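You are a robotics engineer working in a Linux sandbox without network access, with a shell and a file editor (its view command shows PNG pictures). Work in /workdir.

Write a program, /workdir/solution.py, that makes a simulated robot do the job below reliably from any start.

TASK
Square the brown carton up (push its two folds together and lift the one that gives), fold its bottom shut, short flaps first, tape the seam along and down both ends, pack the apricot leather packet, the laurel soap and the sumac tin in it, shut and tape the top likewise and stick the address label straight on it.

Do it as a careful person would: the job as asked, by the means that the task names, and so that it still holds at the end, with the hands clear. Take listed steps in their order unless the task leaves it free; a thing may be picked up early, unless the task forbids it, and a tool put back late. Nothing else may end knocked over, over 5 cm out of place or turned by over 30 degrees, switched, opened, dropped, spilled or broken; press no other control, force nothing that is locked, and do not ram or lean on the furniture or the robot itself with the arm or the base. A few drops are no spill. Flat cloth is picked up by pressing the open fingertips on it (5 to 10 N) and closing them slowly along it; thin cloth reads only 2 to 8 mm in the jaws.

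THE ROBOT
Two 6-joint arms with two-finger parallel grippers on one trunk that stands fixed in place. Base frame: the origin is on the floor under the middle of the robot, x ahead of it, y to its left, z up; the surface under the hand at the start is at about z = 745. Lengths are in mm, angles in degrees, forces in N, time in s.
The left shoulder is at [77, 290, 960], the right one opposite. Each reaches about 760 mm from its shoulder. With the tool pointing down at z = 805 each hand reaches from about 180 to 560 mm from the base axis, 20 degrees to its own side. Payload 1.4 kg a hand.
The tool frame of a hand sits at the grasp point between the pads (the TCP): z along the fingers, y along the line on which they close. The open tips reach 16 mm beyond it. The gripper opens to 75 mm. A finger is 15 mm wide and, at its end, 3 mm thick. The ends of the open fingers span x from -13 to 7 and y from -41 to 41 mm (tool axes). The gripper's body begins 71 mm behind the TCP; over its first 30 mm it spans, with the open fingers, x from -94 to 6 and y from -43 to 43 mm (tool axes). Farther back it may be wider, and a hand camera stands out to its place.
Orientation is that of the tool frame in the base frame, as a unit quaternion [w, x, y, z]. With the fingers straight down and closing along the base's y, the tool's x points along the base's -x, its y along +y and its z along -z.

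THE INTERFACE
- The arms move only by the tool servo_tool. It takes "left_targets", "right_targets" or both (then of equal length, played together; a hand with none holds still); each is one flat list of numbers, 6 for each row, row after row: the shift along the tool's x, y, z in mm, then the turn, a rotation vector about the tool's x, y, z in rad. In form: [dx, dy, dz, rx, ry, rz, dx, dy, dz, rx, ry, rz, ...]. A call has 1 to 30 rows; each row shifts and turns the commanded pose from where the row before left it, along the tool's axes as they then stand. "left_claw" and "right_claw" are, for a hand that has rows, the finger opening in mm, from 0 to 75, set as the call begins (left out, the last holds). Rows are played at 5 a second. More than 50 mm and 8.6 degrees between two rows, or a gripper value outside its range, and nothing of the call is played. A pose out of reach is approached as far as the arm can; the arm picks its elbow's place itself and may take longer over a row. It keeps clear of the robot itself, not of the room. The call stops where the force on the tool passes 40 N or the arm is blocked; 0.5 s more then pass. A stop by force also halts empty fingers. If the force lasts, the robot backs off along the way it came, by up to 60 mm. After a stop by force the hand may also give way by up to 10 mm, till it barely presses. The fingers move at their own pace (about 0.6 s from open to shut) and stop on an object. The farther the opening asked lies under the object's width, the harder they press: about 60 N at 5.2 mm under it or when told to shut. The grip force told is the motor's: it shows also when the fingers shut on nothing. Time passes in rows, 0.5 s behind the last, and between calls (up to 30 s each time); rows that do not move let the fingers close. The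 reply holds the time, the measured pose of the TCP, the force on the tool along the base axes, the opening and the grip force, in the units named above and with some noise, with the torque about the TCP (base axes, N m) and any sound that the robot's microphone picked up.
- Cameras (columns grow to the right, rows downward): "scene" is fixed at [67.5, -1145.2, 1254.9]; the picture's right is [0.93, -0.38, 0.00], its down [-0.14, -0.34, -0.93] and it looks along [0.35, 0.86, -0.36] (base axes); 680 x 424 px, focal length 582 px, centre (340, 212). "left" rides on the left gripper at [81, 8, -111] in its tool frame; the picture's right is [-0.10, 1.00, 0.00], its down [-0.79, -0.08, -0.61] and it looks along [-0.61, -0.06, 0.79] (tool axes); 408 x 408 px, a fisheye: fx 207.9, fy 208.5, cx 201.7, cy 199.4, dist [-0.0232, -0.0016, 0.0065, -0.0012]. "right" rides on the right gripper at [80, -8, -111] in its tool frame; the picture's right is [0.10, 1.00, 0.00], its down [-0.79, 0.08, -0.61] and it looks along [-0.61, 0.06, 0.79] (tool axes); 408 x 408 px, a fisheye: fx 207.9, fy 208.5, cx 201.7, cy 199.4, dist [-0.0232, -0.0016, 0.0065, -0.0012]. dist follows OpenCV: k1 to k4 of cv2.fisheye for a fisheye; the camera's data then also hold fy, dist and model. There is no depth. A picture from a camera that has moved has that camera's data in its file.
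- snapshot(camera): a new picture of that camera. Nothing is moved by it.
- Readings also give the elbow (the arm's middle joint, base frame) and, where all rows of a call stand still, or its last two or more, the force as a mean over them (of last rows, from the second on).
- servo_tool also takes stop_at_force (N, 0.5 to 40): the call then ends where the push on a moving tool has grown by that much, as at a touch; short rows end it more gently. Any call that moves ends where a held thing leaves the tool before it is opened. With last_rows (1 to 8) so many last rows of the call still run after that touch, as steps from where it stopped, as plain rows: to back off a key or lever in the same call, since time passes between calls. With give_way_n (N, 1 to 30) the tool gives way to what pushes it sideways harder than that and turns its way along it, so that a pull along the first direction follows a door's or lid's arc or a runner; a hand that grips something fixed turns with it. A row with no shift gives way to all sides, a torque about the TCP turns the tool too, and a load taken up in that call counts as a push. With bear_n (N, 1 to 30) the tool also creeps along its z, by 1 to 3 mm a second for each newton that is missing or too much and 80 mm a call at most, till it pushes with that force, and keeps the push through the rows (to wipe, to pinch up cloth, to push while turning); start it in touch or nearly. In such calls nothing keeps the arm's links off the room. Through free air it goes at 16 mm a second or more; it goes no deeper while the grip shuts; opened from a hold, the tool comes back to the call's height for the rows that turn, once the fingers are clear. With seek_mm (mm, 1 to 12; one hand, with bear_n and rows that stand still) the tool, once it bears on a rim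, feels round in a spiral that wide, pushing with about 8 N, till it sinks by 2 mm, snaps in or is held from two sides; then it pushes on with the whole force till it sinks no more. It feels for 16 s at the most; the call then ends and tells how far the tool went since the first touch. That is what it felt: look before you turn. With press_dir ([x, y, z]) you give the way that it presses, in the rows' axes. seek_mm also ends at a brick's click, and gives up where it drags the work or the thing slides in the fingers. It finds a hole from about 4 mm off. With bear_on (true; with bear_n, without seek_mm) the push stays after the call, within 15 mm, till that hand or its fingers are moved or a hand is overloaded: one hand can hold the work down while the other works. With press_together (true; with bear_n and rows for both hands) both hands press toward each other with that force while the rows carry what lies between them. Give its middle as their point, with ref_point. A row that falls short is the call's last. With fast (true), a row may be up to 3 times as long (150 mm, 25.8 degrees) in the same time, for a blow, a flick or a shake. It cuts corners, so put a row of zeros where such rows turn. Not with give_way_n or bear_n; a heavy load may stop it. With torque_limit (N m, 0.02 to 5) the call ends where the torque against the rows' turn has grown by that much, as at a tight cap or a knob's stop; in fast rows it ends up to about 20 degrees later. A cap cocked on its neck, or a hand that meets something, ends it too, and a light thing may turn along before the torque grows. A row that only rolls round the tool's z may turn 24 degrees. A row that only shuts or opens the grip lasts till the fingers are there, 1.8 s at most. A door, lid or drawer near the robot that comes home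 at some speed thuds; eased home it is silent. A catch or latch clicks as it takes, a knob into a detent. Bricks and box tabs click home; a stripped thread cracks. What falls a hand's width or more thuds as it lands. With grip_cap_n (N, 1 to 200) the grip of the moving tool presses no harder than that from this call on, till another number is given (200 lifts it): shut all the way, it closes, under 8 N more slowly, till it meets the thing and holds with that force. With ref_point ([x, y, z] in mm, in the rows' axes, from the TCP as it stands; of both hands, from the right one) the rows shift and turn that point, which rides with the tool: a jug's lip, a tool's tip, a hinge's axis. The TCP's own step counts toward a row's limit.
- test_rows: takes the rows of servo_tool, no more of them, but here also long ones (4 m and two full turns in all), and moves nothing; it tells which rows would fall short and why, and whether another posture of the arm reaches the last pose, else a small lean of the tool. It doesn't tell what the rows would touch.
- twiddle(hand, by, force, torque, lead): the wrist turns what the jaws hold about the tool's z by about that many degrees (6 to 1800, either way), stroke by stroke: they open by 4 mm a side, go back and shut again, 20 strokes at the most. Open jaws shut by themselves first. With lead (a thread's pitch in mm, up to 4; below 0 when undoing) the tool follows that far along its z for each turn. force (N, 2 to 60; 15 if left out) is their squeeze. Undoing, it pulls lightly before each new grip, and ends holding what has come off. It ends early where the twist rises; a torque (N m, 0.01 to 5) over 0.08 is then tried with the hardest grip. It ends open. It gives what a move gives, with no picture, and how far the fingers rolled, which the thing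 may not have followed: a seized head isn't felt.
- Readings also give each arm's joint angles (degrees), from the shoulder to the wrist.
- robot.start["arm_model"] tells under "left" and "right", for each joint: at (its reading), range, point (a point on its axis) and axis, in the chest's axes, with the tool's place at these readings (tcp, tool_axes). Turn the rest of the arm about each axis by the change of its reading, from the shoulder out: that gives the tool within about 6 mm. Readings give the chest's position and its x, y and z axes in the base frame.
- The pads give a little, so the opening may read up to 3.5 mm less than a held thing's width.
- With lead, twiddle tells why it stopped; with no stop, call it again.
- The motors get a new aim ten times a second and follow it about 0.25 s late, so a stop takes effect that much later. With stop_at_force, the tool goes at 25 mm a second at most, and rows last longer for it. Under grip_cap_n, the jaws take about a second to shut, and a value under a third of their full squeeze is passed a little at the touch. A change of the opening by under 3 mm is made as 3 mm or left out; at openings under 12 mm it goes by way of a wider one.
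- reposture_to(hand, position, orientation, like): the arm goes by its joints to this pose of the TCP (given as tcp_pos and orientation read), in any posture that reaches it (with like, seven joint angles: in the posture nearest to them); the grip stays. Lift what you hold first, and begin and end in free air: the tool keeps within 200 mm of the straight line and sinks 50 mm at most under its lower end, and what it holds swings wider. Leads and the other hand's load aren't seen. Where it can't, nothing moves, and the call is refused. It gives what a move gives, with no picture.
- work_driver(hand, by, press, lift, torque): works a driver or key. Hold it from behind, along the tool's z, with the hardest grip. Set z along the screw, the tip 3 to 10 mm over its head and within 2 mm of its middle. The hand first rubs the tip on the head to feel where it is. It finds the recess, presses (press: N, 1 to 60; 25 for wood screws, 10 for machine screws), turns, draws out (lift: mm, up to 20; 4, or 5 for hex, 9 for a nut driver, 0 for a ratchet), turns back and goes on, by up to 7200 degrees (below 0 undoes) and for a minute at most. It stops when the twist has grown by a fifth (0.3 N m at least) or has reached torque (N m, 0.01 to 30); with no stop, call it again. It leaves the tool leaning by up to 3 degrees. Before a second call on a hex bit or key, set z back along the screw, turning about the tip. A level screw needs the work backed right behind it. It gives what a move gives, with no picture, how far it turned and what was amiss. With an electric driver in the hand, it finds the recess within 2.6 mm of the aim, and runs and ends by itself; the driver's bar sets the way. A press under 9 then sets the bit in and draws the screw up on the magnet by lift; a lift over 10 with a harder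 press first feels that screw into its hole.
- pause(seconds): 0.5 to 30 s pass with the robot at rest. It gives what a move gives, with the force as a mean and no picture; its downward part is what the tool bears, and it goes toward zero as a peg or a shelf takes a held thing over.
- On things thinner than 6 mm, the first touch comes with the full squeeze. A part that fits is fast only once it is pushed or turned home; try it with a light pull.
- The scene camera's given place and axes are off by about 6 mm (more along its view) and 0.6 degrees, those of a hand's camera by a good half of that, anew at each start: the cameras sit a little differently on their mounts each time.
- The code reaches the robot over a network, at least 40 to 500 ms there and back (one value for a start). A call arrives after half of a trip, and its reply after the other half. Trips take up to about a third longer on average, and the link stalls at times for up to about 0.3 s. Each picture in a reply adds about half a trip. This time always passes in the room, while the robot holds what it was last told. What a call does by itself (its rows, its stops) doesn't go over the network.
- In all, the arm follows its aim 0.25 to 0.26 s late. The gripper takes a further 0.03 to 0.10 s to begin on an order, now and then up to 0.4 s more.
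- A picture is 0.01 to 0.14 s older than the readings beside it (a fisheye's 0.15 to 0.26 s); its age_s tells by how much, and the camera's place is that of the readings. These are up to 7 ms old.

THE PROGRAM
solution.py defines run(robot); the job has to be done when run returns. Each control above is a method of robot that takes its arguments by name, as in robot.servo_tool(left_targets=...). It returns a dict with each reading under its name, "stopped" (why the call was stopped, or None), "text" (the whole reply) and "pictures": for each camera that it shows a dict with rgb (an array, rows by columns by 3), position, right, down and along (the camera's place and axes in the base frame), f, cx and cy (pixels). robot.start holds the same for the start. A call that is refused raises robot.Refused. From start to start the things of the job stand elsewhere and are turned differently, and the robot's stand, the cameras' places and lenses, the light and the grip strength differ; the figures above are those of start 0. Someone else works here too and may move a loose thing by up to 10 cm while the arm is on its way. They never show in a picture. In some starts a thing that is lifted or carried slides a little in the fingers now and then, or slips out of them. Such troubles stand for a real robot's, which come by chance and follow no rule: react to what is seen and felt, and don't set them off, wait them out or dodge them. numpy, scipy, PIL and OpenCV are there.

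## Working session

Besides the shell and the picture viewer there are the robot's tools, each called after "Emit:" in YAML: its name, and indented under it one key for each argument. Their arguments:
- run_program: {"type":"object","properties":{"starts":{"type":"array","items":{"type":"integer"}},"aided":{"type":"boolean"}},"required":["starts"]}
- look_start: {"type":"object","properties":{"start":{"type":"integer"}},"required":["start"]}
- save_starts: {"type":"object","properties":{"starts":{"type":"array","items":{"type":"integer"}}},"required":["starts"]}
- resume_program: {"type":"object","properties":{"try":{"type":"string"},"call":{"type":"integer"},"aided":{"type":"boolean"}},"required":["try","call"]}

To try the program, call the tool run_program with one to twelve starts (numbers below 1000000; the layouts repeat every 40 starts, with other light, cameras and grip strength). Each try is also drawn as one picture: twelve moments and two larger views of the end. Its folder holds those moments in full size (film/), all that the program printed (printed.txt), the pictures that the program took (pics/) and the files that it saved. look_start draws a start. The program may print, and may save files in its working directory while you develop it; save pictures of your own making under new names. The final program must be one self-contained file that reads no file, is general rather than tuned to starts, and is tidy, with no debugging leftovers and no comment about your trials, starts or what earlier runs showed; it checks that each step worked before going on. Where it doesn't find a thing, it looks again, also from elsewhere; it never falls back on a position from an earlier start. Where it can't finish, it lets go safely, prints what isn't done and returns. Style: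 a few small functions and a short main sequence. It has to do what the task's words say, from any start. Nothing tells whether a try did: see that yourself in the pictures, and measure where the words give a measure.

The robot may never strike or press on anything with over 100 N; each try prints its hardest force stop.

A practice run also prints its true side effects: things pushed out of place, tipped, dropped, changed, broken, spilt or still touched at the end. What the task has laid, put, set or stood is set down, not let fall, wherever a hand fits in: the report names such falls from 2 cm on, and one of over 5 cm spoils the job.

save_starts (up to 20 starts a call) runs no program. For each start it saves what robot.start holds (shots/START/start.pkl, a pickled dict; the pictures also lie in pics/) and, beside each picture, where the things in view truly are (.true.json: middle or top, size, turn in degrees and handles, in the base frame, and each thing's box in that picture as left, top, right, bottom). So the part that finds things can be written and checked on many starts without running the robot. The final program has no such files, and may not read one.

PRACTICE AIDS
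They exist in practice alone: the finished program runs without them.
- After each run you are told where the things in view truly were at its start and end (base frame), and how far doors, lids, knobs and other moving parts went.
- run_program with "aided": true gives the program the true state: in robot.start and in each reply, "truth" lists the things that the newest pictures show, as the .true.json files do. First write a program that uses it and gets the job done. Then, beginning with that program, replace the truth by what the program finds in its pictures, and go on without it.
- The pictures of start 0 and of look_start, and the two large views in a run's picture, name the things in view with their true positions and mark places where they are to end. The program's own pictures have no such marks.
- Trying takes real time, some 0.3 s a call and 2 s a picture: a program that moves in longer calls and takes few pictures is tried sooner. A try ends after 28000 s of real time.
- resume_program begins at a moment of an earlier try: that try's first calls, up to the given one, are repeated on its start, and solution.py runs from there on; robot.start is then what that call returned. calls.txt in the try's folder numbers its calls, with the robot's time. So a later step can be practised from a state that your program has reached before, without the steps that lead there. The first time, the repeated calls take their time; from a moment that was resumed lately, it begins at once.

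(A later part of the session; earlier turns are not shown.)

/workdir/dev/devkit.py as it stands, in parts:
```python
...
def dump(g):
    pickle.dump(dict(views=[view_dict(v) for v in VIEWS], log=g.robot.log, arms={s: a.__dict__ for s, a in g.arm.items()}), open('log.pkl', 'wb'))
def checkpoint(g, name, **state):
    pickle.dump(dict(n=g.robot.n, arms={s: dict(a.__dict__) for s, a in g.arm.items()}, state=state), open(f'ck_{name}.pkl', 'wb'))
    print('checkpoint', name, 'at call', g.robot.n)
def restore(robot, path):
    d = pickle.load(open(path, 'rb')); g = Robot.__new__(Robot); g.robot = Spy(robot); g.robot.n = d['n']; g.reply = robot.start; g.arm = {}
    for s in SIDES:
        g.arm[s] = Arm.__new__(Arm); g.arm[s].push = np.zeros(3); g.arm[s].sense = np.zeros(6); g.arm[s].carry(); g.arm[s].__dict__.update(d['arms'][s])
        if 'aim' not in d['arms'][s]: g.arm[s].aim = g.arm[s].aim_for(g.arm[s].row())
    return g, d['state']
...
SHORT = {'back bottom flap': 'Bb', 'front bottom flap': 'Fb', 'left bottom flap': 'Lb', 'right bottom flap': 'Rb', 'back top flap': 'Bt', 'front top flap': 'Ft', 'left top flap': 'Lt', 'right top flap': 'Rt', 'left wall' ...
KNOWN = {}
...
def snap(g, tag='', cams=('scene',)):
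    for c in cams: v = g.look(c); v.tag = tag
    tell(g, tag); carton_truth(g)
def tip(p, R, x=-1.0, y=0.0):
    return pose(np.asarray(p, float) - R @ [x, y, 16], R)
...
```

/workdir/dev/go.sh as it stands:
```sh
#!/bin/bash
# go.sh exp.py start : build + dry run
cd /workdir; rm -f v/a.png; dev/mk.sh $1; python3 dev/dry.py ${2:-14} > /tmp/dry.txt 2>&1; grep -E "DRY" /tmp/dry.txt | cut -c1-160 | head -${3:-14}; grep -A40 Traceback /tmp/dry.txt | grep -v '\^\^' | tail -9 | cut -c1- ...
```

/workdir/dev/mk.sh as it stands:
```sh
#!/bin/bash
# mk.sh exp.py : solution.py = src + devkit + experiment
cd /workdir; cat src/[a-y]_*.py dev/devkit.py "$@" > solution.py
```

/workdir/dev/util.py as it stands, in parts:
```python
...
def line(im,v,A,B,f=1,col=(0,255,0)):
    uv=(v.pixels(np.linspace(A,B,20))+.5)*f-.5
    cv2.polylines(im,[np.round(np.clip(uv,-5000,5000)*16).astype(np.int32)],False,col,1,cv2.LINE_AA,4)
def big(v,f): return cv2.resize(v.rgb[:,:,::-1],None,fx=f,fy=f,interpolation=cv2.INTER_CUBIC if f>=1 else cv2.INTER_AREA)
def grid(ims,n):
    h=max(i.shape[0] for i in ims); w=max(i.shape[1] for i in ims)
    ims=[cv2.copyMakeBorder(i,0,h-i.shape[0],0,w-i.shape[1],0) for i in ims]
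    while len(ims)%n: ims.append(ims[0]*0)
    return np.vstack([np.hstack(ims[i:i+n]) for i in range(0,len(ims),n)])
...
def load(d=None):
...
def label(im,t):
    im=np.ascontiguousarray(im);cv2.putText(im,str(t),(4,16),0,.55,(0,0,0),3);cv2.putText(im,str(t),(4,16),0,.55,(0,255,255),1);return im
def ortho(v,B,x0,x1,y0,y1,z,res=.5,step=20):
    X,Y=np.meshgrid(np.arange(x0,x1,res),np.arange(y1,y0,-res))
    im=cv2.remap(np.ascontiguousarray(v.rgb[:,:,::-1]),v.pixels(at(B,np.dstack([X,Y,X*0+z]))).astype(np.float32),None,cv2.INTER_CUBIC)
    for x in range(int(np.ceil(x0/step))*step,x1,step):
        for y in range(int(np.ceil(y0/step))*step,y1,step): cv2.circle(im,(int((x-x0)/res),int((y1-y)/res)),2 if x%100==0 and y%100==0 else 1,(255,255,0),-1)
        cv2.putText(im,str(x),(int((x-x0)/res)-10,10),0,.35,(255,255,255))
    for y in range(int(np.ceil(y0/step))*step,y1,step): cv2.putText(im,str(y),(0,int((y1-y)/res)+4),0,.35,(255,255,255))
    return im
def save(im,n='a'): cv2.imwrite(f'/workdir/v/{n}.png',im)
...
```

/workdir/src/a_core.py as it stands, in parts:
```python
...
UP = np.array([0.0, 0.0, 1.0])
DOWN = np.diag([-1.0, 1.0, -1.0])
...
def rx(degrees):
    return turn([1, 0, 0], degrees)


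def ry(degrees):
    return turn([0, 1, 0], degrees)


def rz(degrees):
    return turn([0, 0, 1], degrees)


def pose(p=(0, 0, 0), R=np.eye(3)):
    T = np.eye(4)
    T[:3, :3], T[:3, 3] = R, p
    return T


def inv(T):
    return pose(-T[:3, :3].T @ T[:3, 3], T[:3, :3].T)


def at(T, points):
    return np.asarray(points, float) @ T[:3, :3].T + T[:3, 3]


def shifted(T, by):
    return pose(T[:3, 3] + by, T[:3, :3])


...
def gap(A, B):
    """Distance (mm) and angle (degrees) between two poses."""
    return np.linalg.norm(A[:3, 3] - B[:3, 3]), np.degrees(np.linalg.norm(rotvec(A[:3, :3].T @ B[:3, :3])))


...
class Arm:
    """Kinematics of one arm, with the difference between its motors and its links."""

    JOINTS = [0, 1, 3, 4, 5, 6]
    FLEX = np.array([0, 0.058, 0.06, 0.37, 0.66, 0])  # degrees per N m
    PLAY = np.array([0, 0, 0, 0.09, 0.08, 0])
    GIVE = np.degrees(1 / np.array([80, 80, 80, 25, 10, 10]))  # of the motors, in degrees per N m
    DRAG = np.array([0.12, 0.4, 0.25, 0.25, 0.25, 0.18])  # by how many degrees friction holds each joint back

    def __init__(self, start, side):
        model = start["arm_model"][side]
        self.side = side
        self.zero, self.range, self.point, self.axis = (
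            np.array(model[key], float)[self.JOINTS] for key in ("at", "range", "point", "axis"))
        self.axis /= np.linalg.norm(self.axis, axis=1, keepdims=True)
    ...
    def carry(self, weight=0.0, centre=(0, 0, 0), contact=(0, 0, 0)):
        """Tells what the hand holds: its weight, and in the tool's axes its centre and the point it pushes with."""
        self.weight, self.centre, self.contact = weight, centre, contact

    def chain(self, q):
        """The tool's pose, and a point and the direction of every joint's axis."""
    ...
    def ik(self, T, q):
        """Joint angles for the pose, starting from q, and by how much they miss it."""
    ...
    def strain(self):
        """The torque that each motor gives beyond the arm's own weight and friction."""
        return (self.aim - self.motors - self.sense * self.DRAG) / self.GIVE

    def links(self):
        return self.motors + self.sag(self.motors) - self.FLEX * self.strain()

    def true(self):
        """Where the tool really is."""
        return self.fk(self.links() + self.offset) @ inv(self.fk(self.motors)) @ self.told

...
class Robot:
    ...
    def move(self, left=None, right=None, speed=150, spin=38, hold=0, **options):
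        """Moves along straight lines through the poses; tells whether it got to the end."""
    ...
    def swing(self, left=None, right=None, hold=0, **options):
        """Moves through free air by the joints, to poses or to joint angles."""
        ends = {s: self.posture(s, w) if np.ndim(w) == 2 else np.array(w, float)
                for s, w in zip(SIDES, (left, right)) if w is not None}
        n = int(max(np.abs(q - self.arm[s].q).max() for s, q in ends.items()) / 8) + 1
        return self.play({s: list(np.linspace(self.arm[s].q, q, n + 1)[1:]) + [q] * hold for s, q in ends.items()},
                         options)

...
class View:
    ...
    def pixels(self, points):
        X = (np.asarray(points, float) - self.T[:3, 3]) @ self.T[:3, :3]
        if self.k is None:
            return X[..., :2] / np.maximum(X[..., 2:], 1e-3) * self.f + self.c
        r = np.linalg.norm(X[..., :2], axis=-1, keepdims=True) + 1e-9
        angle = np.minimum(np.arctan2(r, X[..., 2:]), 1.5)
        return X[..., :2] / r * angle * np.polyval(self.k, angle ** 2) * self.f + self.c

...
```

Emit:
resume_program:
  try: "023_start14"
  call: 25
  aided: true

```text
start 14: the program ran to its end; ended at 78 s after 19 calls; force stops 0; side effects: parcel gun is still touched; picture: runs/036_start14/film.png
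truly, at the start (base frame, mm): apricot leather packet middle [402.0, 390.0, 760.0], turned -170.0 degrees; brown carton inside top [446.0, -24.0, 823.0], turned -90.0 degrees; laurel soap middle [360.0, -362.0, 766.0], turned -90.0 degrees; sumac tin middle [460.0, -366.0, 763.0], turned -94.0 degrees; address label middle [427.0, 255.0, 825.0], turned -170.0 degrees; brown carton back bottom flap middle [402.0, -174.0, 756.0], turned to 0.0 degrees (shut 90.0, open 0.0); brown carton right bottom flap middle [406.0, -209.0, 749.0], turned to -0.0 degrees (shut 90.0, open 0.0); brown carton left bottom flap middle [406.0, 11.0, 753.0], turned to 0.0 degrees (shut 90.0, open 0.0); label feeder middle [433.0, 222.0, 787.0], turned -170.0 degrees; brown carton front bottom flap middle [402.0, -24.0, 747.0], turned to 0.0 degrees (shut 90.0, open 0.0); brown carton back wall middle [496.0, -173.0, 756.0], turned to 178.0 degrees (shut 90.0, open 0.0); brown carton right wall middle [496.0, -209.0, 749.0], turned to 2.0 degrees (shut 90.0, open 0.0); brown carton left wall middle [495.0, 12.0, 753.0], turned to 2.0 degrees (shut 90.0, open 0.0); label tray middle [420.0, 297.0, 751.0], turned -170.0 degrees; brown carton back top flap middle [590.0, -173.0, 756.0], turned to 0.0 degrees (shut 90.0, open 0.0); brown carton right top flap middle [586.0, -208.0, 749.0], turned to -0.0 degrees (shut 90.0, open 0.0)
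truly, at the end (base frame, mm): apricot leather packet middle [402.0, 390.0, 760.0], turned -170.0 degrees; brown carton inside top [446.0, -24.0, 823.0], turned -90.0 degrees; laurel soap middle [360.0, -362.0, 766.0], turned -90.0 degrees; sumac tin middle [460.0, -366.0, 763.0], turned -94.0 degrees; address label middle [427.0, 255.0, 825.0], turned -170.0 degrees; red tape gun middle [482.0, -182.0, 991.0], turned 4.0 degrees; brown carton back bottom flap middle [402.0, -174.0, 756.0], turned to 0.0 degrees (shut 90.0, open 0.0); brown carton back wall middle [496.0, -173.0, 756.0], turned to 178.0 degrees (shut 90.0, open 0.0); brown carton right bottom flap middle [406.0, -209.0, 749.0], turned to -0.0 degrees (shut 90.0, open 0.0); brown carton right wall middle [496.0, -209.0, 749.0], turned to 2.0 degrees (shut 90.0, open 0.0); brown carton front bottom flap middle [402.0, -24.0, 747.0], turned to 0.0 degrees (shut 90.0, open 0.0); brown carton left bottom flap middle [406.0, 11.0, 753.0], turned to 0.0 degrees (shut 90.0, open 0.0); brown carton left wall middle [495.0, 12.0, 753.0], turned to 2.0 degrees (shut 90.0, open 0.0); brown carton back top flap middle [590.0, -173.0, 756.0], turned to 0.0 degrees (shut 90.0, open 0.0); brown carton right top flap middle [586.0, -208.0, 749.0], turned to -0.0 degrees (shut 90.0, open 0.0); brown carton front top flap middle [589.0, -23.0, 747.0], turned to 0.0 degrees (shut 90.0, open 0.0)
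truly, parts that move: brown carton back bottom flap turns from 90 (shut) to 0 (open) degrees: 0 at the start, 0 to 0 on the way, 0 at the end; brown carton right bottom flap turns from 90 (shut) to 0 (open) degrees: -0 at the start, -0 to -0 on the way, -0 at the end; brown carton left bottom flap turns from 90 (shut) to 0 (open) degrees: 0 at the start, 0 to 0 on the way, 0 at the end; brown carton front bottom flap turns from 90 (shut) to 0 (open) degrees: 0 at the start, 0 to 0 on the way, 0 at the end; brown carton back wall turns from 90 (shut) to 0 (open) degrees: 178 at the start, 178 to 178 on the way, 178 at the end; brown carton right wall turns from 90 (shut) to 0 (open) degrees: 2 at the start, 2 to 2 on the way, 2 at the end; brown carton left wall turns from 90 (shut) to 0 (open) degrees: 2 at the start, 2 to 2 on the way, 2 at the end; brown carton back top flap turns from 90 (shut) to 0 (open) degrees: 0 at the start, 0 to 0 on the way, 0 at the end
28 (-25, -45, 190) l [329. 201. 949.] e[-1.  1. -1.] a0 F[-1.  0. -1.] w75 r [ 510. -534.  846.] e[ 2.  0. -0.] a0 F[-6.  3. -1.] w75
     B178 Fb0 L2 Lb0 R2 Rb-0 Rt-0
30 (-70, -95, 170) l [329. 201. 949.] e[-1.  1. -1.] a0 F[-1.  1. -1.] w75 r [ 477. -557.  858.] e[-2.  2. -3.] a1 F[ 4. -4.  1.] w75
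     Fb0 L2 Lb0 Lt0 R2 Rb-0 Rt-0
33 on l [330. 201. 949.] e[-0.  1. -1.] a0 F[-1.  1. -1.] w75 r [ 334. -507.  769.] e[-1.  2. -0.] a0 F[0. 0. 2.] w45
     B178 Bb0 Fb0 L2 Lb0 R2 Rb-0
35 grip l [330. 201. 949.] e[-0.  1. -1.] a0 F[-1.  0. -1.] w75 r [ 334. -507.  769.] e[-1.  2. -0.] a0 F[-1.  1.  1.] w22
     B178 Bb0 Fb0 L2 Lb0 R2 Rb-0
[[ -0.8   0.   -0.6 -65.3]
 [  0.    1.    0.   26.1]
 [  0.6  -0.   -0.8  74.7]
 [  0.    0.    0.    1. ]]
38 up l [330. 201. 949.] e[-0.  1. -1.] a0 F[-1.  0. -1.] w75 r [ 325. -501.  885.] e[-10.   8.  -5.] a3 F[ 0.  0. -6.] w22
     Bb0 Fb0 L2 Lb0 R2 Rb-0
strain [   0.1 -116.2 -175.7 -148.2  -37.2    5.5] err [-0.  -1.3  3.7 26.5  3.9 -1.3]
{'name': 'red tape gun', 'centre': [408.0, -482.0, 893.0], 'size': [307.0, 125.0, 58.0], 'yaw': -5.0, 'tilt': 2, 'foot_top_z': [858.0, 929.0], 'handles': [[313.0, -492.0, 897.0]]}
{'name': 'tape gun tray', 'centre': [420.0, -449.0, 751.0], 'size': [250.0, 340.0, 12.0], 'yaw': -94.0, 'tilt': 0, 'foot_top_z': [745.0, 757.0]}
checkpoint up at call 38
strain [ -37.5 -183.4 -118.5  -84.5  -62.4  -12.3] err [ 2.7  3.8  0.3 14.9  4.3  1.7] [ -8.8  12.3 105.7  44.5  31.2  75.2]
41 (450, -60, 900) l [ 455. -128.  919.] e[-1.  0. -1.] a0 F[-3.  2.  1.] w75 r [ 425. -189. 1030.] e[-3.  2. -4.] a2 F[ 1. -1. -4.] w22
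     B178 Bb0 Bt0 Fb0 Ft0 L2 Lb0 Lt0 R2 Rb-0
43 (380, -90, 860) l [ 422. -131.  901.] e[-0.  1. -3.] a0 F[ 2. -2. -1.] w75 r [ 425. -189. 1030.] e[-3.  2. -4.] a2 F[ 1. -1. -4.] w22
     B178 Bb0 Bt0 Fb0 Ft0 L2 Lb0 Lt0 R2 Rb-0
DRY the left hand cannot reach [ 488. -146.  934.]
44 upright l [ 422. -131.  901.] e[-0.  1. -3.] a0 F[ 2. -2. -1.] w75 r [ 425. -189. 1030.] e[-3.  2. -4.] a2 F[ 1. -1. -4.] w22
     B178 Bb0 Bt0 Fb0 Ft0 L2 Lb0 R2 Rb-0 Rt-0
checkpoint upright at call 44
```

```bash
cd /workdir/dev; python3 -c "
from util import *
V,_,_=load('036')
print([(v.n,v.name) for v in V])
ims=[label(big(v,1.5)[:480,:],v.n) for v in (V[0],V[1],V[6],V[7])]
save(grid(ims,2))
"
```

```text
[(28, 'right'), (30, 'right'), (33, 'right'), (35, 'right'), (37, 'right'), (38, 'scene'), (41, 'left'), (43, 'left'), (44, 'scene')]
```

View /workdir/v/a.png

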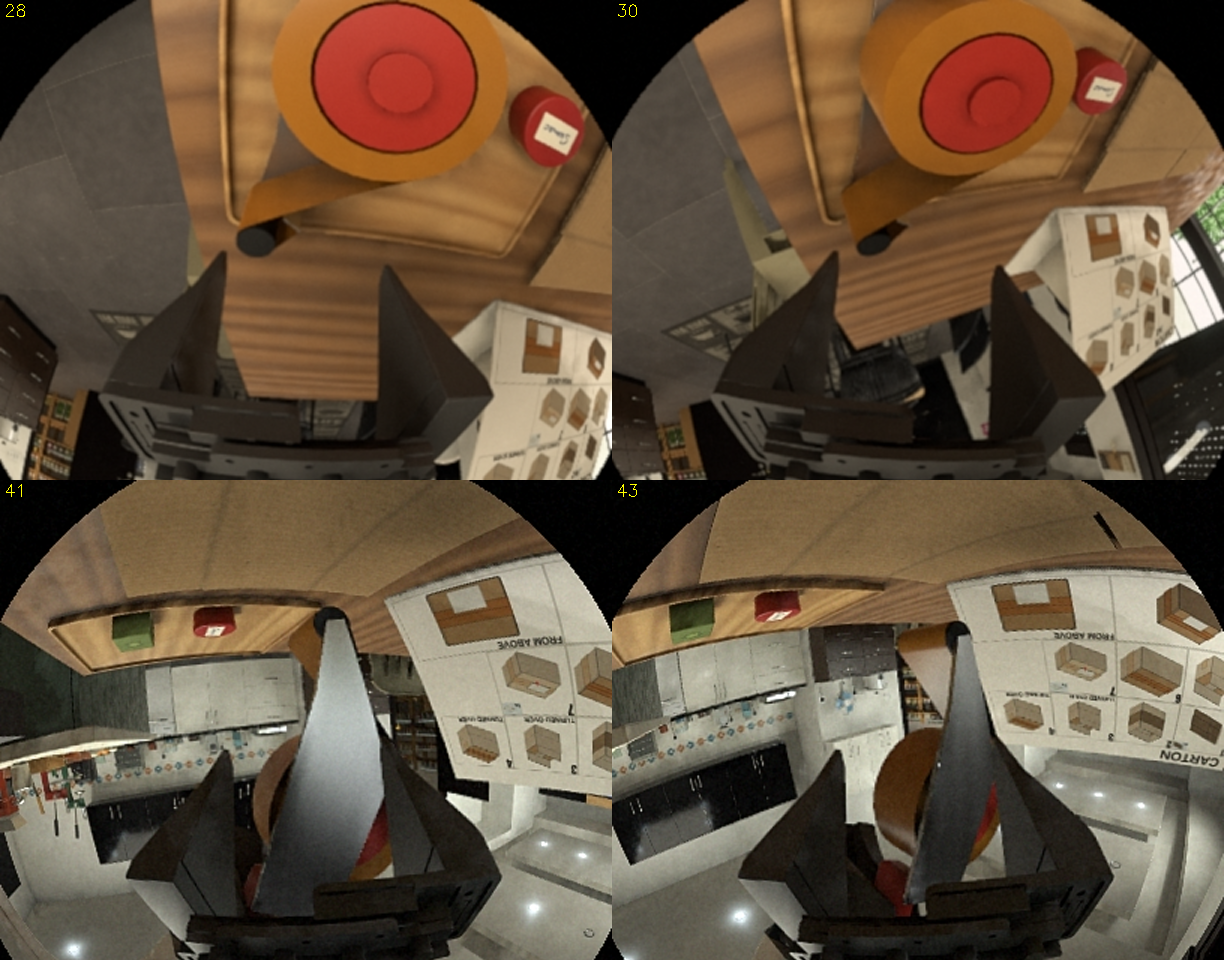

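```bash
cd /workdir/dev; python3 -c "
from util import *
V,_,_=load('036')
ck=pickle.load(open('/workdir/runs/036_start14/ck_upright.pkl','rb'))['state'];G=ck['G'];held=ck['held']
ims=[ortho(V[0],G,0,140,-90,40,58,.3,10),ortho(V[0],G,0,140,-90,40,7,.3,10),ortho(V[1],G,0,140,-90,40,58,.3,10)]
for v in V[6:8]:
    H=v.hands['right']@held
    ims.append(ortho(v,H,-90,140,-110,80,5,.5,20))
v=V[2]; ims.append(big(V[3],1))
save(grid(ims,3))
"
```

```text
(no output)
```

View /workdir/v/a.png

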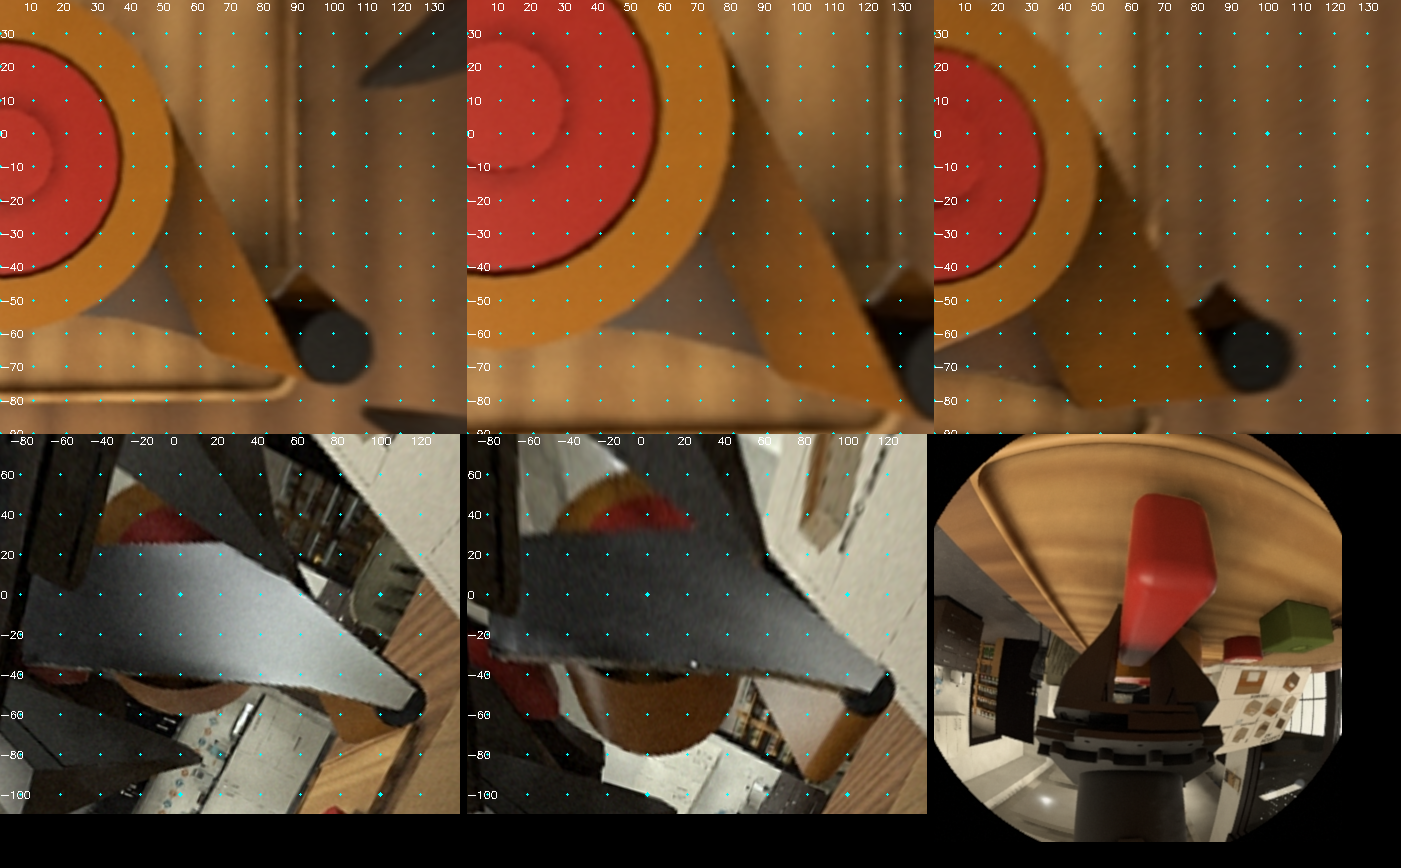

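```bash
cd /workdir/dev; cat > kp.py <<'E'
from util import *
import sys
D=[];T=[];S=[]
for run in sys.argv[1:]:
    V,arms,log=load(run)
    for n,name,r in log:
        if name!='servo_tool' or r.get('stopped') or 'sent' not in r: continue
        for s,a in arms.items():
            q=np.array(r[s+'_joint angles'])[Arm.JOINTS]; off=a.offset; a.offset=np.zeros(6)
            w,x,y,z=r[s+'_orientation']; told=pose(r[s+'_tcp_pos'],Rotation.from_quat([x,y,z,w]).as_matrix())
            F,p,d=a.chain(q); qa,m=a.ik(F@inv(told)@r['sent'][s],q); a.offset=off
            f=np.array(r.get(s+'_mean force',r[s+'_wrist_force'])); M=np.array(r[s+'_torque'])
            tau=np.cross(d,F[:3,3]-p)@f/1000+d@M
            if m<1: D.append(qa-q);T.append(tau)
D=np.array(D);T=np.array(T)
np.set_printoptions(precision=3)
for j in range(6):
    k=-np.polyfit(np.radians(D[:,j]),T[:,j],1); print(j+1,'kp',k[0].round(1),'res',(T[:,j]+np.polyval(k,np.radians(D[:,j]))).std().round(3),'range deg',D[:,j].min().round(1),D[:,j].max().round(1), 'sd tau',T[:,j].std().round(2))
E
python3 kp.py 031 032 033 034 035 036
```

```text
1 kp 75.1 res 0.467 range deg -0.8 5.7 sd tau 1.55
2 kp 78.3 res 0.838 range deg -1.7 9.0 sd tau 3.75
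3 kp 82.3 res 1.065 range deg -1.8 4.6 sd tau 2.4
4 kp 9.8 res 0.866 range deg -9.8 5.7 sd tau 0.94
5 kp 10.1 res 0.168 range deg -18.7 3.7 sd tau 0.66
6 kp 9.4 res 0.093 range deg -4.4 5.0 sd tau 0.25
```

```bash
cd /workdir/dev; cat >> kp.py <<'E'
im=np.full((300,1200,3),255,np.uint8)
for j in range(6):
    sx=80/np.abs(D[:,j]).max(); sy=140/np.abs(T[:,j]).max()
    for d,t in zip(D[:,j],T[:,j]): cv2.circle(im,(int(100+200*j+d*sx),int(150+t*sy)),1,(0,0,0),-1)
    cv2.putText(im,f'{80/sx:.1f} {140/sy:.1f}',(200*j+10,15),0,.5,(0,0,255))
save(im)
E
python3 kp.py 031 032 033 034 035 036 >/dev/null
```

```text
(no output)
```

View /workdir/v/a.png

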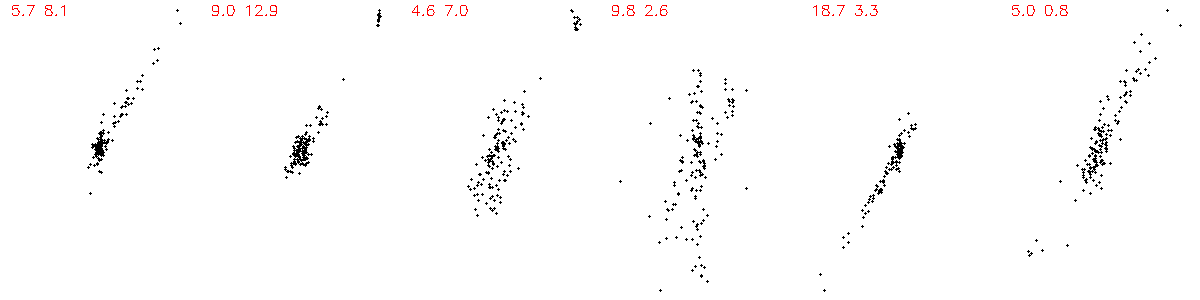

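```bash
cd /workdir; sed -i 's/np.array(\[80, 80, 80, 25, 10, 10\])/np.array([80, 80, 80, 10, 10, 10])/' src/a_core.py
cat >> dev/devkit.py <<'E'
def felt(a):
    F, p, d = a.chain(a.links() + a.offset)
    t = a.strain() - np.cross(d, at(F, a.centre) - p) @ (a.weight * UP) / 1000
    w = a.GIVE / a.DRAG
    return np.linalg.lstsq(np.cross(d, at(F, a.contact) - p) / 1000 * w[:, None], t * w, rcond=None)[0]
def tell(g, tag=''):
    out = [tag]
    for s, a in g.arm.items():
        if s in QUIET: continue
        out.append(f"{s[0]} {at(a.true(), a.contact).round()} e{(at(a.true(), a.contact)-at(a.goal, a.contact)).round()} a{gap(a.true(),a.goal)[1]:.0f} P{felt(a)} w{a.width:.0f}")
    print(g.robot.n, *out)
QUIET = set()
def carton_truth(g, tag='', seen={}):
    out = []
    for t in g.robot.last.get('truth') or []:
        KNOWN[t['name']] = t
        n = t['name'].replace('brown carton', '').strip()
        if n in SHORT: k, s = SHORT[n], f"{t['now']:.0f}"
        elif n == '' or 'tray' not in n and n != 'inside': k, s = n[-5:] or 'C', f"{np.array(t['centre']).astype(int)}y{t['yaw']:.0f}t{t.get('tilt')}"
        else: continue
        if seen.get(k) != s.replace('-0', '0'): out.append(k + s)
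        seen[k] = s.replace('-0', '0')
    if out: print('   ', tag, *sorted(out))
E
cat > dev/e21.py <<'E'
def run(robot):
    g, st = restore(robot, '/workdir/runs/036_start14/ck_upright.pkl'); held = st['held'] @ pose([0, -6, 0]); r = g.arm['right']
    try:
        r.carry(3.4, at(held, [-10, -10, 30]), at(held, [99, -56, 33]))
        U = lambda p, a: pose(p, ry(a) @ rx(90)) @ pose([-99, 56, -33]) @ inv(held)
        RP = rx(-45) @ ry(-20) @ rz(90) @ DOWN
        RP = rx(-40) @ ry(-15) @ DOWN
        g.move(left=shifted(g.arm['left'].goal, [-20, 80, 30])); g.swing(left=tip([490, -60, 810], RP), left_claw=0)
        g.move(left=tip([490, -60, 756], RP), right=U([570, -170, 790], 55), speed=80); g.move(left=tip([490, -60, 756], RP), left_push=[0, 0, -12], speed=5, hold=2); snap(g, 'above', ('scene', 'left'))
        g.move(right=U([570, -170, 768], 55), speed=30); tell(g)
        g.move(right=U([570, -170, 768], 55), right_push=[0, 0, -8], hold=3); snap(g, 'down', ('scene', 'left'))
        for x in (540, 480, 420):
            g.move(right=U([x, -170, 768], 55), right_push=[-1.5, 0, -8], speed=40); snap(g, x, ('scene', 'left'))
        checkpoint(g, 'rolled', held=held)
        for a in (80, 105, 120):
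            g.move(right=U([420, -170, 768], a), spin=20); snap(g, a, ('scene', 'left'))
        g.move(right=U([400, -170, 800], 120), right_push=[0, 0, 0], speed=30); snap(g, 'lift', ('scene', 'left'))
        print([t['name'] for t in g.robot.last['truth']])
    finally: dump(g)
E
dev/go.sh dev/e21.py 14
```

```text
DRY: call 48 table left body [455.  57. 752.]
Traceback (most recent call last):
  File "/workdir/dev/dry.py", line 54, in <module>
    os.chdir('/tmp'); ns['run'](f)
  File "solution", line 536, in run
  File "solution", line 220, in move
  File "solution", line 228, in solve
Trouble: the right hand cannot reach [ 516. -161.  940.]
built
```

```bash
cd /workdir; sed -i 's/for a in (80, 105, 120):/for a in (80,):/; s/U(\[400, -170, 800\], 120)/U([400, -170, 830], 80)/' dev/e21.py; dev/go.sh dev/e21.py 14
```

```text
DRY: call 48 table left body [455.  57. 752.]
built
```

Emit:
resume_program:
  try: "036_start14"
  call: 44
  aided: true

```text
start 14: the program ran to its end; ended at 111 s after 25 calls; force stops 0; side effects: parcel left is still touched; parcel gun is still touched; picture: runs/037_start14/film.png
truly, at the start (base frame, mm): apricot leather packet middle [402.0, 390.0, 760.0], turned -170.0 degrees; brown carton inside top [446.0, -24.0, 823.0], turned -90.0 degrees; laurel soap middle [360.0, -362.0, 766.0], turned -90.0 degrees; sumac tin middle [460.0, -366.0, 763.0], turned -94.0 degrees; address label middle [427.0, 255.0, 825.0], turned -170.0 degrees; brown carton back bottom flap middle [402.0, -174.0, 756.0], turned to 0.0 degrees (shut 90.0, open 0.0); brown carton right bottom flap middle [406.0, -209.0, 749.0], turned to -0.0 degrees (shut 90.0, open 0.0); brown carton left bottom flap middle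 [406.0, 11.0, 753.0], turned to 0.0 degrees (shut 90.0, open 0.0); label feeder middle [433.0, 222.0, 787.0], turned -170.0 degrees; brown carton front bottom flap middle [402.0, -24.0, 747.0], turned to 0.0 degrees (shut 90.0, open 0.0); brown carton back wall middle [496.0, -173.0, 756.0], turned to 178.0 degrees (shut 90.0, open 0.0); brown carton right wall middle [496.0, -209.0, 749.0], turned to 2.0 degrees (shut 90.0, open 0.0); brown carton left wall middle [495.0, 12.0, 753.0], turned to 2.0 degrees (shut 90.0, open 0.0); label tray middle [420.0, 297.0, 751.0], turned -170.0 degrees; brown carton back top flap middle [590.0, -173.0, 756.0], turned to 0.0 degrees (shut 90.0, open 0.0); brown carton right top flap middle [586.0, -208.0, 749.0], turned to -0.0 degrees (shut 90.0, open 0.0)
truly, at the end (base frame, mm): brown carton middle [496.0, -23.0, 747.0], turned -90.0 degrees; apricot leather packet middle [402.0, 390.0, 760.0], turned -170.0 degrees; brown carton inside top [446.0, -24.0, 823.0], turned -90.0 degrees; laurel soap middle [360.0, -362.0, 766.0], turned -90.0 degrees; sumac tin middle [460.0, -366.0, 763.0], turned -94.0 degrees; address label middle [427.0, 255.0, 825.0], turned -170.0 degrees; brown carton left wall middle [495.0, 12.0, 753.0], turned to 2.0 degrees (shut 90.0, open 0.0); red tape gun middle [437.0, -151.0, 972.0], turned 28.0 degrees; brown carton front bottom flap middle [402.0, -24.0, 747.0], turned to 0.0 degrees (shut 90.0, open 0.0); brown carton left bottom flap middle [406.0, 11.0, 753.0], turned to 0.0 degrees (shut 90.0, open 0.0); brown carton left top flap middle [585.0, 12.0, 753.0], turned to 0.0 degrees (shut 90.0, open 0.0); brown carton back wall middle [496.0, -173.0, 756.0], turned to 178.0 degrees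 (shut 90.0, open 0.0); brown carton back bottom flap middle [402.0, -174.0, 756.0], turned to 0.5 degrees (shut 90.0, open 0.0); brown carton back top flap middle [590.0, -173.0, 756.0], turned to 0.5 degrees (shut 90.0, open 0.0); brown carton right wall middle [496.0, -209.0, 749.0], turned to 2.0 degrees (shut 90.0, open 0.0); brown carton right bottom flap middle [406.0, -209.0, 749.0], turned to -0.1 degrees (shut 90.0, open 0.0)
truly, parts that move: brown carton back bottom flap turns from 90 (shut) to 0 (open) degrees: 0 at the start, 0 to 0.5 on the way, 0.5 at the end; brown carton right bottom flap turns from 90 (shut) to 0 (open) degrees: -0 at the start, -0.1 to -0 on the way, -0.1 at the end; brown carton left bottom flap turns from 90 (shut) to 0 (open) degrees: 0 at the start, 0 to 0 on the way, 0 at the end; brown carton front bottom flap turns from 90 (shut) to 0 (open) degrees: 0 at the start, 0 to 0 on the way, 0 at the end; brown carton back wall turns from 90 (shut) to 0 (open) degrees: 178 at the start, 178 to 178 on the way, 178 at the end; brown carton right wall turns from 90 (shut) to 0 (open) degrees: 2 at the start, 2 to 2 on the way, 2 at the end; brown carton left wall turns from 90 (shut) to 0 (open) degrees: 2 at the start, 2 to 2 on the way, 2 at the end; brown carton back top flap turns from 90 (shut) to 0 (open) degrees: 0 at the start, 0 to 0.5 on the way, 0.5 at the end
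50 above l [485. -49. 768.] e[ 0.  1. -0.] a0 P[ -0.1  -0.2 -12.2] w0 r [ 566. -172.  782.] e[-4. -2. -8.] a2 P[-0.4 -0.4  1.4] w22
      soap[ 360 -362  766]y-90t0 B178 Bb0 Bt0 C[496 -23 747]y-90t0 Fb0 L2 Lb0 Lt0 R2 Rb-0 acket[402 390 760]y-170t0 c tin[ 460 -366  763]y-94t0 e gun[ 549 -150  932]y11t95 label[427 255 825]y-170t0
51  l [485. -49. 768.] e[ 0.  1. -0.] a0 P[ -0.1  -0.2 -12.4] w0 r [ 567. -171.  765.] e[-3. -1. -3.] a1 P[-0.2 -0.2  1.2] w22
54 down l [485. -49. 768.] e[ 0.  1. -0.] a0 P[ -0.1  -0.2 -12.4] w0 r [ 569. -171.  766.] e[-1. -1. -2.] a1 P[-0.6 -0.5 -6.6] w22
     e gun[ 549 -149  914]y10t95
57 540 l [485. -49. 768.] e[ 0.  1. -0.] a0 P[ -0.   -0.2 -12.5] w0 r [ 536. -169.  767.] e[-4.  1. -1.] a1 P[-1.5 -0.2 -7.5] w22
     e gun[ 517 -148  914]y11t95
60 480 l [485. -49. 768.] e[ 0.  1. -0.] a0 P[ -0.1  -0.2 -12.5] w0 r [ 477. -166.  769.] e[-3.  4.  1.] a1 P[-2.  -1.  -6.9] w22
     e gun[ 457 -147  914]y12t95
63 420 l [485. -49. 767.] e[ 0.  1. -0.] a0 P[ -0.1  -0.1 -12.5] w0 r [ 415. -164.  770.] e[-5.  6.  2.] a1 P[-1.5 -0.5 -7.9] w22
     e gun[ 394 -147  914]y13t96
checkpoint rolled at call 63
66 80 l [485. -49. 768.] e[ 0.  1. -0.] a0 P[ -0.   -0.5 -12.9] w0 r [ 411. -162.  771.] e[-9.  8.  3.] a2 P[-1.2 -0.6 -8.2] w22
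     e gun[ 456 -146  918]y40t97
69 lift l [485. -49. 768.] e[-0.  1. -0.] a0 P[  0.   -0.5 -13. ] w0 r [ 393. -175.  826.] e[-7. -5. -4.] a2 P[0.3 0.1 1.3] w22
     e gun[ 437 -151  972]y28t95
['brown carton', 'apricot leather packet', 'brown carton inside', 'laurel soap', 'sumac tin', 'address label', 'brown carton left wall', 'red tape gun', 'brown carton front bottom flap', 'brown carton left bottom flap', 'brown carton left top flap', 'brown carton back wall', 'brown carton back bottom flap', 'brown carton back top flap', 'brown carton right wall', 'brown carton right bottom flap']
```

```bash
cd /workdir/dev; python3 -c "
from util import *
V,_,_=load('037')
S=[v for v in V if v.arm is None][1:]
ims=[label(cv2.resize(v.rgb[170:330,270:480,::-1],None,fx=2,fy=2,interpolation=cv2.INTER_CUBIC),v.tag) for v in S]
save(grid(ims,3))
"
```

```text
(no output)
```

View /workdir/v/a.png

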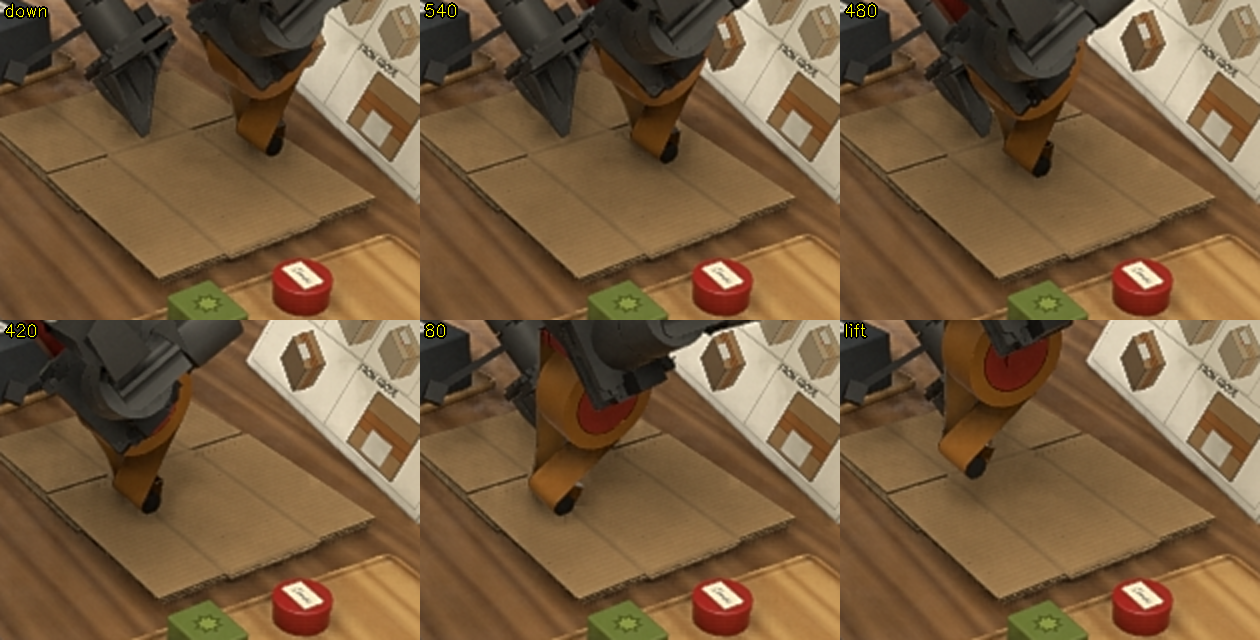

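```bash
cd /workdir/dev; python3 -c "
from util import *
V,_,_=load('037')
ck=pickle.load(open('/workdir/runs/037_start14/ck_rolled.pkl','rb'))['state'];held=ck['held']
S=[v for v in V if v.arm is not None]
ims=[]
for v in S[1:7]:
    H=v.hands['right']@held; im=big(v,4); 
    line(im,v,at(H,[99,-56,5]),at(H,[99,-56,58]),4)
    c=(v.pixels(at(H,[99,-56,30]))*4).astype(int); x=np.clip(c[0]-200,0,1632-400);y=np.clip(c[1]-150,0,1632-340)
    ims.append(label(im[y:y+340,x:x+400][::-1,::-1],v.tag))
save(grid(ims,3))
"
```

```text
(no output)
```

View /workdir/v/a.png

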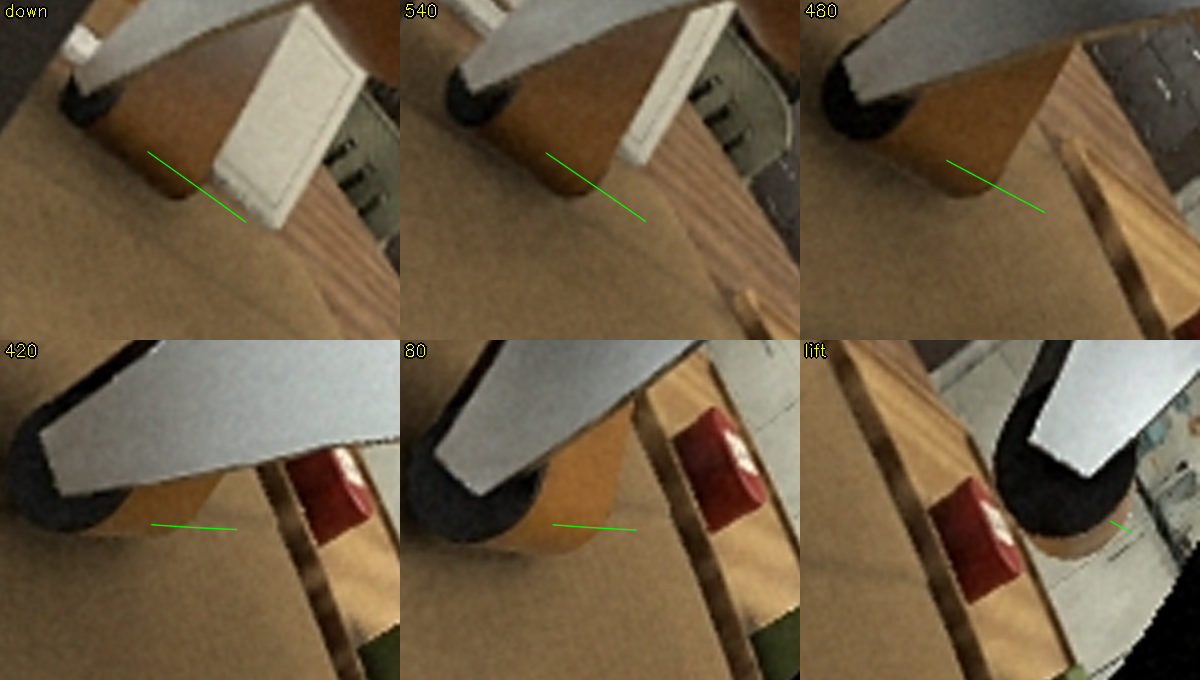

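```bash
cd /workdir; cat > dev/e22.py <<'E'
def run(robot):
    g, st = restore(robot, '/workdir/runs/036_start14/ck_upright.pkl'); r = g.arm['right']; QUIET.add('left')
    held = pose(R=ry(6)) @ st['held'] @ pose([0, -6, 0])
    try:
        r.carry(3.0, at(held, [-10, -10, 30]), at(held, [99, -56, 33]))
        U = lambda p, a: pose(p, ry(a) @ rx(90)) @ pose([-99, 56, -33]) @ inv(held)
        RP = rx(-40) @ ry(-15) @ DOWN
        g.move(left=shifted(g.arm['left'].goal, [-20, 80, 30])); g.swing(left=tip([490, -60, 810], RP), left_claw=0)
        g.move(left=tip([490, -60, 756], RP), right=U([570, -170, 790], 55), speed=80); g.move(left=tip([490, -60, 756], RP), left_push=[0, 0, -12], speed=5, hold=2); snap(g, 'above', ('scene', 'right'))
        g.move(right=U([570, -170, 768], 55), speed=30); tell(g)
        g.move(right=U([570, -170, 768], 55), right_push=[0, 0, -8], hold=3); snap(g, 'down', ('scene', 'left'))
        for x, f in ((510, 8), (500, 16), (420, 16)):
            g.move(right=U([x, -170, 768], 55), right_push=[-1.5, 0, -f], speed=40); snap(g, x, ('scene', 'left'))
        checkpoint(g, 'rolled', held=held)
        g.move(right=U([400, -170, 830], 55), right_push=[0, 0, 0], speed=30); snap(g, 'lift', ('scene', 'left', 'right'))
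    finally: dump(g)
E
dev/go.sh dev/e22.py 14; grep -c . /tmp/dry.txt; python3 - <<'E'
import sys; sys.path.insert(0,'/workdir/dev')
from util import *
h=pickle.load(open('/workdir/runs/036_start14/ck_upright.pkl','rb'))['state']['held']
for H in (h,pose(R=ry(6))@h): print(at(inv(h),at(H,[99,-56,33])))
E
```

```text
DRY: call 48 table left body [455.  57. 752.]
built
9
[ 99. -56.  33.]
[ 98.9 -56.   12.5]
```

Emit:
resume_program:
  try: "036_start14"
  call: 44
  aided: true

```text
start 14: the program ran to its end; ended at 108 s after 23 calls; force stops 0; side effects: parcel left is still touched; parcel gun is still touched; picture: runs/038_start14/film.png
truly, at the start (base frame, mm): apricot leather packet middle [402.0, 390.0, 760.0], turned -170.0 degrees; brown carton inside top [446.0, -24.0, 823.0], turned -90.0 degrees; laurel soap middle [360.0, -362.0, 766.0], turned -90.0 degrees; sumac tin middle [460.0, -366.0, 763.0], turned -94.0 degrees; address label middle [427.0, 255.0, 825.0], turned -170.0 degrees; brown carton back bottom flap middle [402.0, -174.0, 756.0], turned to 0.0 degrees (shut 90.0, open 0.0); brown carton right bottom flap middle [406.0, -209.0, 749.0], turned to -0.0 degrees (shut 90.0, open 0.0); brown carton left bottom flap middle [406.0, 11.0, 753.0], turned to 0.0 degrees (shut 90.0, open 0.0); label feeder middle [433.0, 222.0, 787.0], turned -170.0 degrees; brown carton front bottom flap middle [402.0, -24.0, 747.0], turned to 0.0 degrees (shut 90.0, open 0.0); brown carton back wall middle [496.0, -173.0, 756.0], turned to 178.0 degrees (shut 90.0, open 0.0); brown carton right wall middle [496.0, -209.0, 749.0], turned to 2.0 degrees (shut 90.0, open 0.0); brown carton left wall middle [495.0, 12.0, 753.0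], turned to 2.0 degrees (shut 90.0, open 0.0); label tray middle [420.0, 297.0, 751.0], turned -170.0 degrees; brown carton back top flap middle [590.0, -173.0, 756.0], turned to 0.0 degrees (shut 90.0, open 0.0); brown carton right top flap middle [586.0, -208.0, 749.0], turned to -0.0 degrees (shut 90.0, open 0.0)
truly, at the end (base frame, mm): brown carton middle [496.0, -23.0, 747.0], turned -90.0 degrees; apricot leather packet middle [402.0, 390.0, 760.0], turned -170.0 degrees; brown carton inside top [446.0, -24.0, 823.0], turned -90.0 degrees; laurel soap middle [360.0, -362.0, 766.0], turned -90.0 degrees; sumac tin middle [460.0, -366.0, 763.0], turned -94.0 degrees; address label middle [427.0, 255.0, 825.0], turned -170.0 degrees; brown carton left wall middle [495.0, 12.0, 753.0], turned to 2.0 degrees (shut 90.0, open 0.0); red tape gun middle [375.0, -158.0, 965.0], turned 0.0 degrees; brown carton front bottom flap middle [402.0, -24.0, 747.0], turned to 0.1 degrees (shut 90.0, open 0.0); brown carton left bottom flap middle [406.0, 12.0, 753.0], turned to 0.0 degrees (shut 90.0, open 0.0); brown carton left top flap middle [585.0, 12.0, 753.0], turned to 0.0 degrees (shut 90.0, open 0.0); brown carton back wall middle [496.0, -173.0, 756.0], turned to 178.0 degrees (shut 90.0, open 0.0); brown carton back bottom flap middle [402.0, -174.0, 756.0], turned to 0.5 degrees (shut 90.0, open 0.0); brown carton back top flap middle [590.0, -173.0, 756.0], turned to 0.5 degrees (shut 90.0, open 0.0); brown carton right wall middle [496.0, -209.0, 749.0], turned to 2.0 degrees (shut 90.0, open 0.0); brown carton right bottom flap middle [406.0, -209.0, 749.0], turned to -0.1 degrees (shut 90.0, open 0.0)
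truly, parts that move: brown carton back bottom flap turns from 90 (shut) to 0 (open) degrees: 0 at the start, 0 to 0.5 on the way, 0.5 at the end; brown carton right bottom flap turns from 90 (shut) to 0 (open) degrees: -0 at the start, -0.1 to -0 on the way, -0.1 at the end; brown carton left bottom flap turns from 90 (shut) to 0 (open) degrees: 0 at the start, 0 to 0 on the way, 0 at the end; brown carton front bottom flap turns from 90 (shut) to 0 (open) degrees: 0 at the start, 0 to 0.1 on the way, 0.1 at the end; brown carton back wall turns from 90 (shut) to 0 (open) degrees: 178 at the start, 178 to 178 on the way, 178 at the end; brown carton right wall turns from 90 (shut) to 0 (open) degrees: 2 at the start, 2 to 2 on the way, 2 at the end; brown carton left wall turns from 90 (shut) to 0 (open) degrees: 2 at the start, 2 to 2 on the way, 2 at the end; brown carton back top flap turns from 90 (shut) to 0 (open) degrees: 0 at the start, 0 to 0.6 on the way, 0.5 at the end
50 above r [ 559. -174.  776.] e[-11.  -4. -14.] a3 P[-0.3 -0.4  2.2] w22
      soap[ 360 -362  766]y-90t0 B178 Bb0 Bt0 Fb0 Ft0 L2 Lb0 Lt0 R2 Rb-0 acket[402 390 760]y-170t0 c tin[ 460 -366  763]y-94t0 e gun[ 547 -157  924]y-1t89 label[427 255 825]y-170t0
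51  r [ 566. -170.  767.] e[-4. -0. -1.] a1 P[ 0.1 -0.1  0.6] w22
54 down r [ 569. -169.  768.] e[-1.  1.  0.] a0 P[-0.5 -0.6 -6.8] w22
     Bt1 C[496 -23 747]y-90t0 e gun[ 550 -155  914]y1t90
57 510 r [ 508. -167.  769.] e[-2.  3.  1.] a1 P[-1.5 -0.1 -8.2] w22
     Bt0 e gun[ 489 -153  913]y2t90
60 500 r [ 495. -169.  765.] e[-5.  1. -2.] a0 P[ -2.7  -1.1 -13.9] w22
     e gun[ 478 -155  912]y1t90
63 420 r [ 422. -172.  768.] e[ 2. -2.  0.] a1 P[ -2.1  -0.5 -14.8] w22
     e gun[ 401 -156  912]y1t90
checkpoint rolled at call 63
67 lift r [ 390. -171.  821.] e[-10.  -1.  -9.] a2 P[-1.  -1.3  3.3] w22
     e gun[ 375 -158  965]y0t90
```

```bash
cd /workdir/dev; python3 -c "
from util import *
V,_,_=load('038'); W,_,_=load('036')
S=[v for v in V if v.arm is None][2:]
ims=[label(cv2.resize(v.rgb[170:330,270:480,::-1],None,fx=2,fy=2,interpolation=cv2.INTER_CUBIC),v.tag) for v in (S[0],S[2],S[3])]
R=[W[3],W[4]]+[v for v in V if v.name=='right'][:1]
ims+=[label(big(v,2)[0:320,200:620],v.n) for v in R]
save(grid(ims,3))
"
```

```text
(no output)
```

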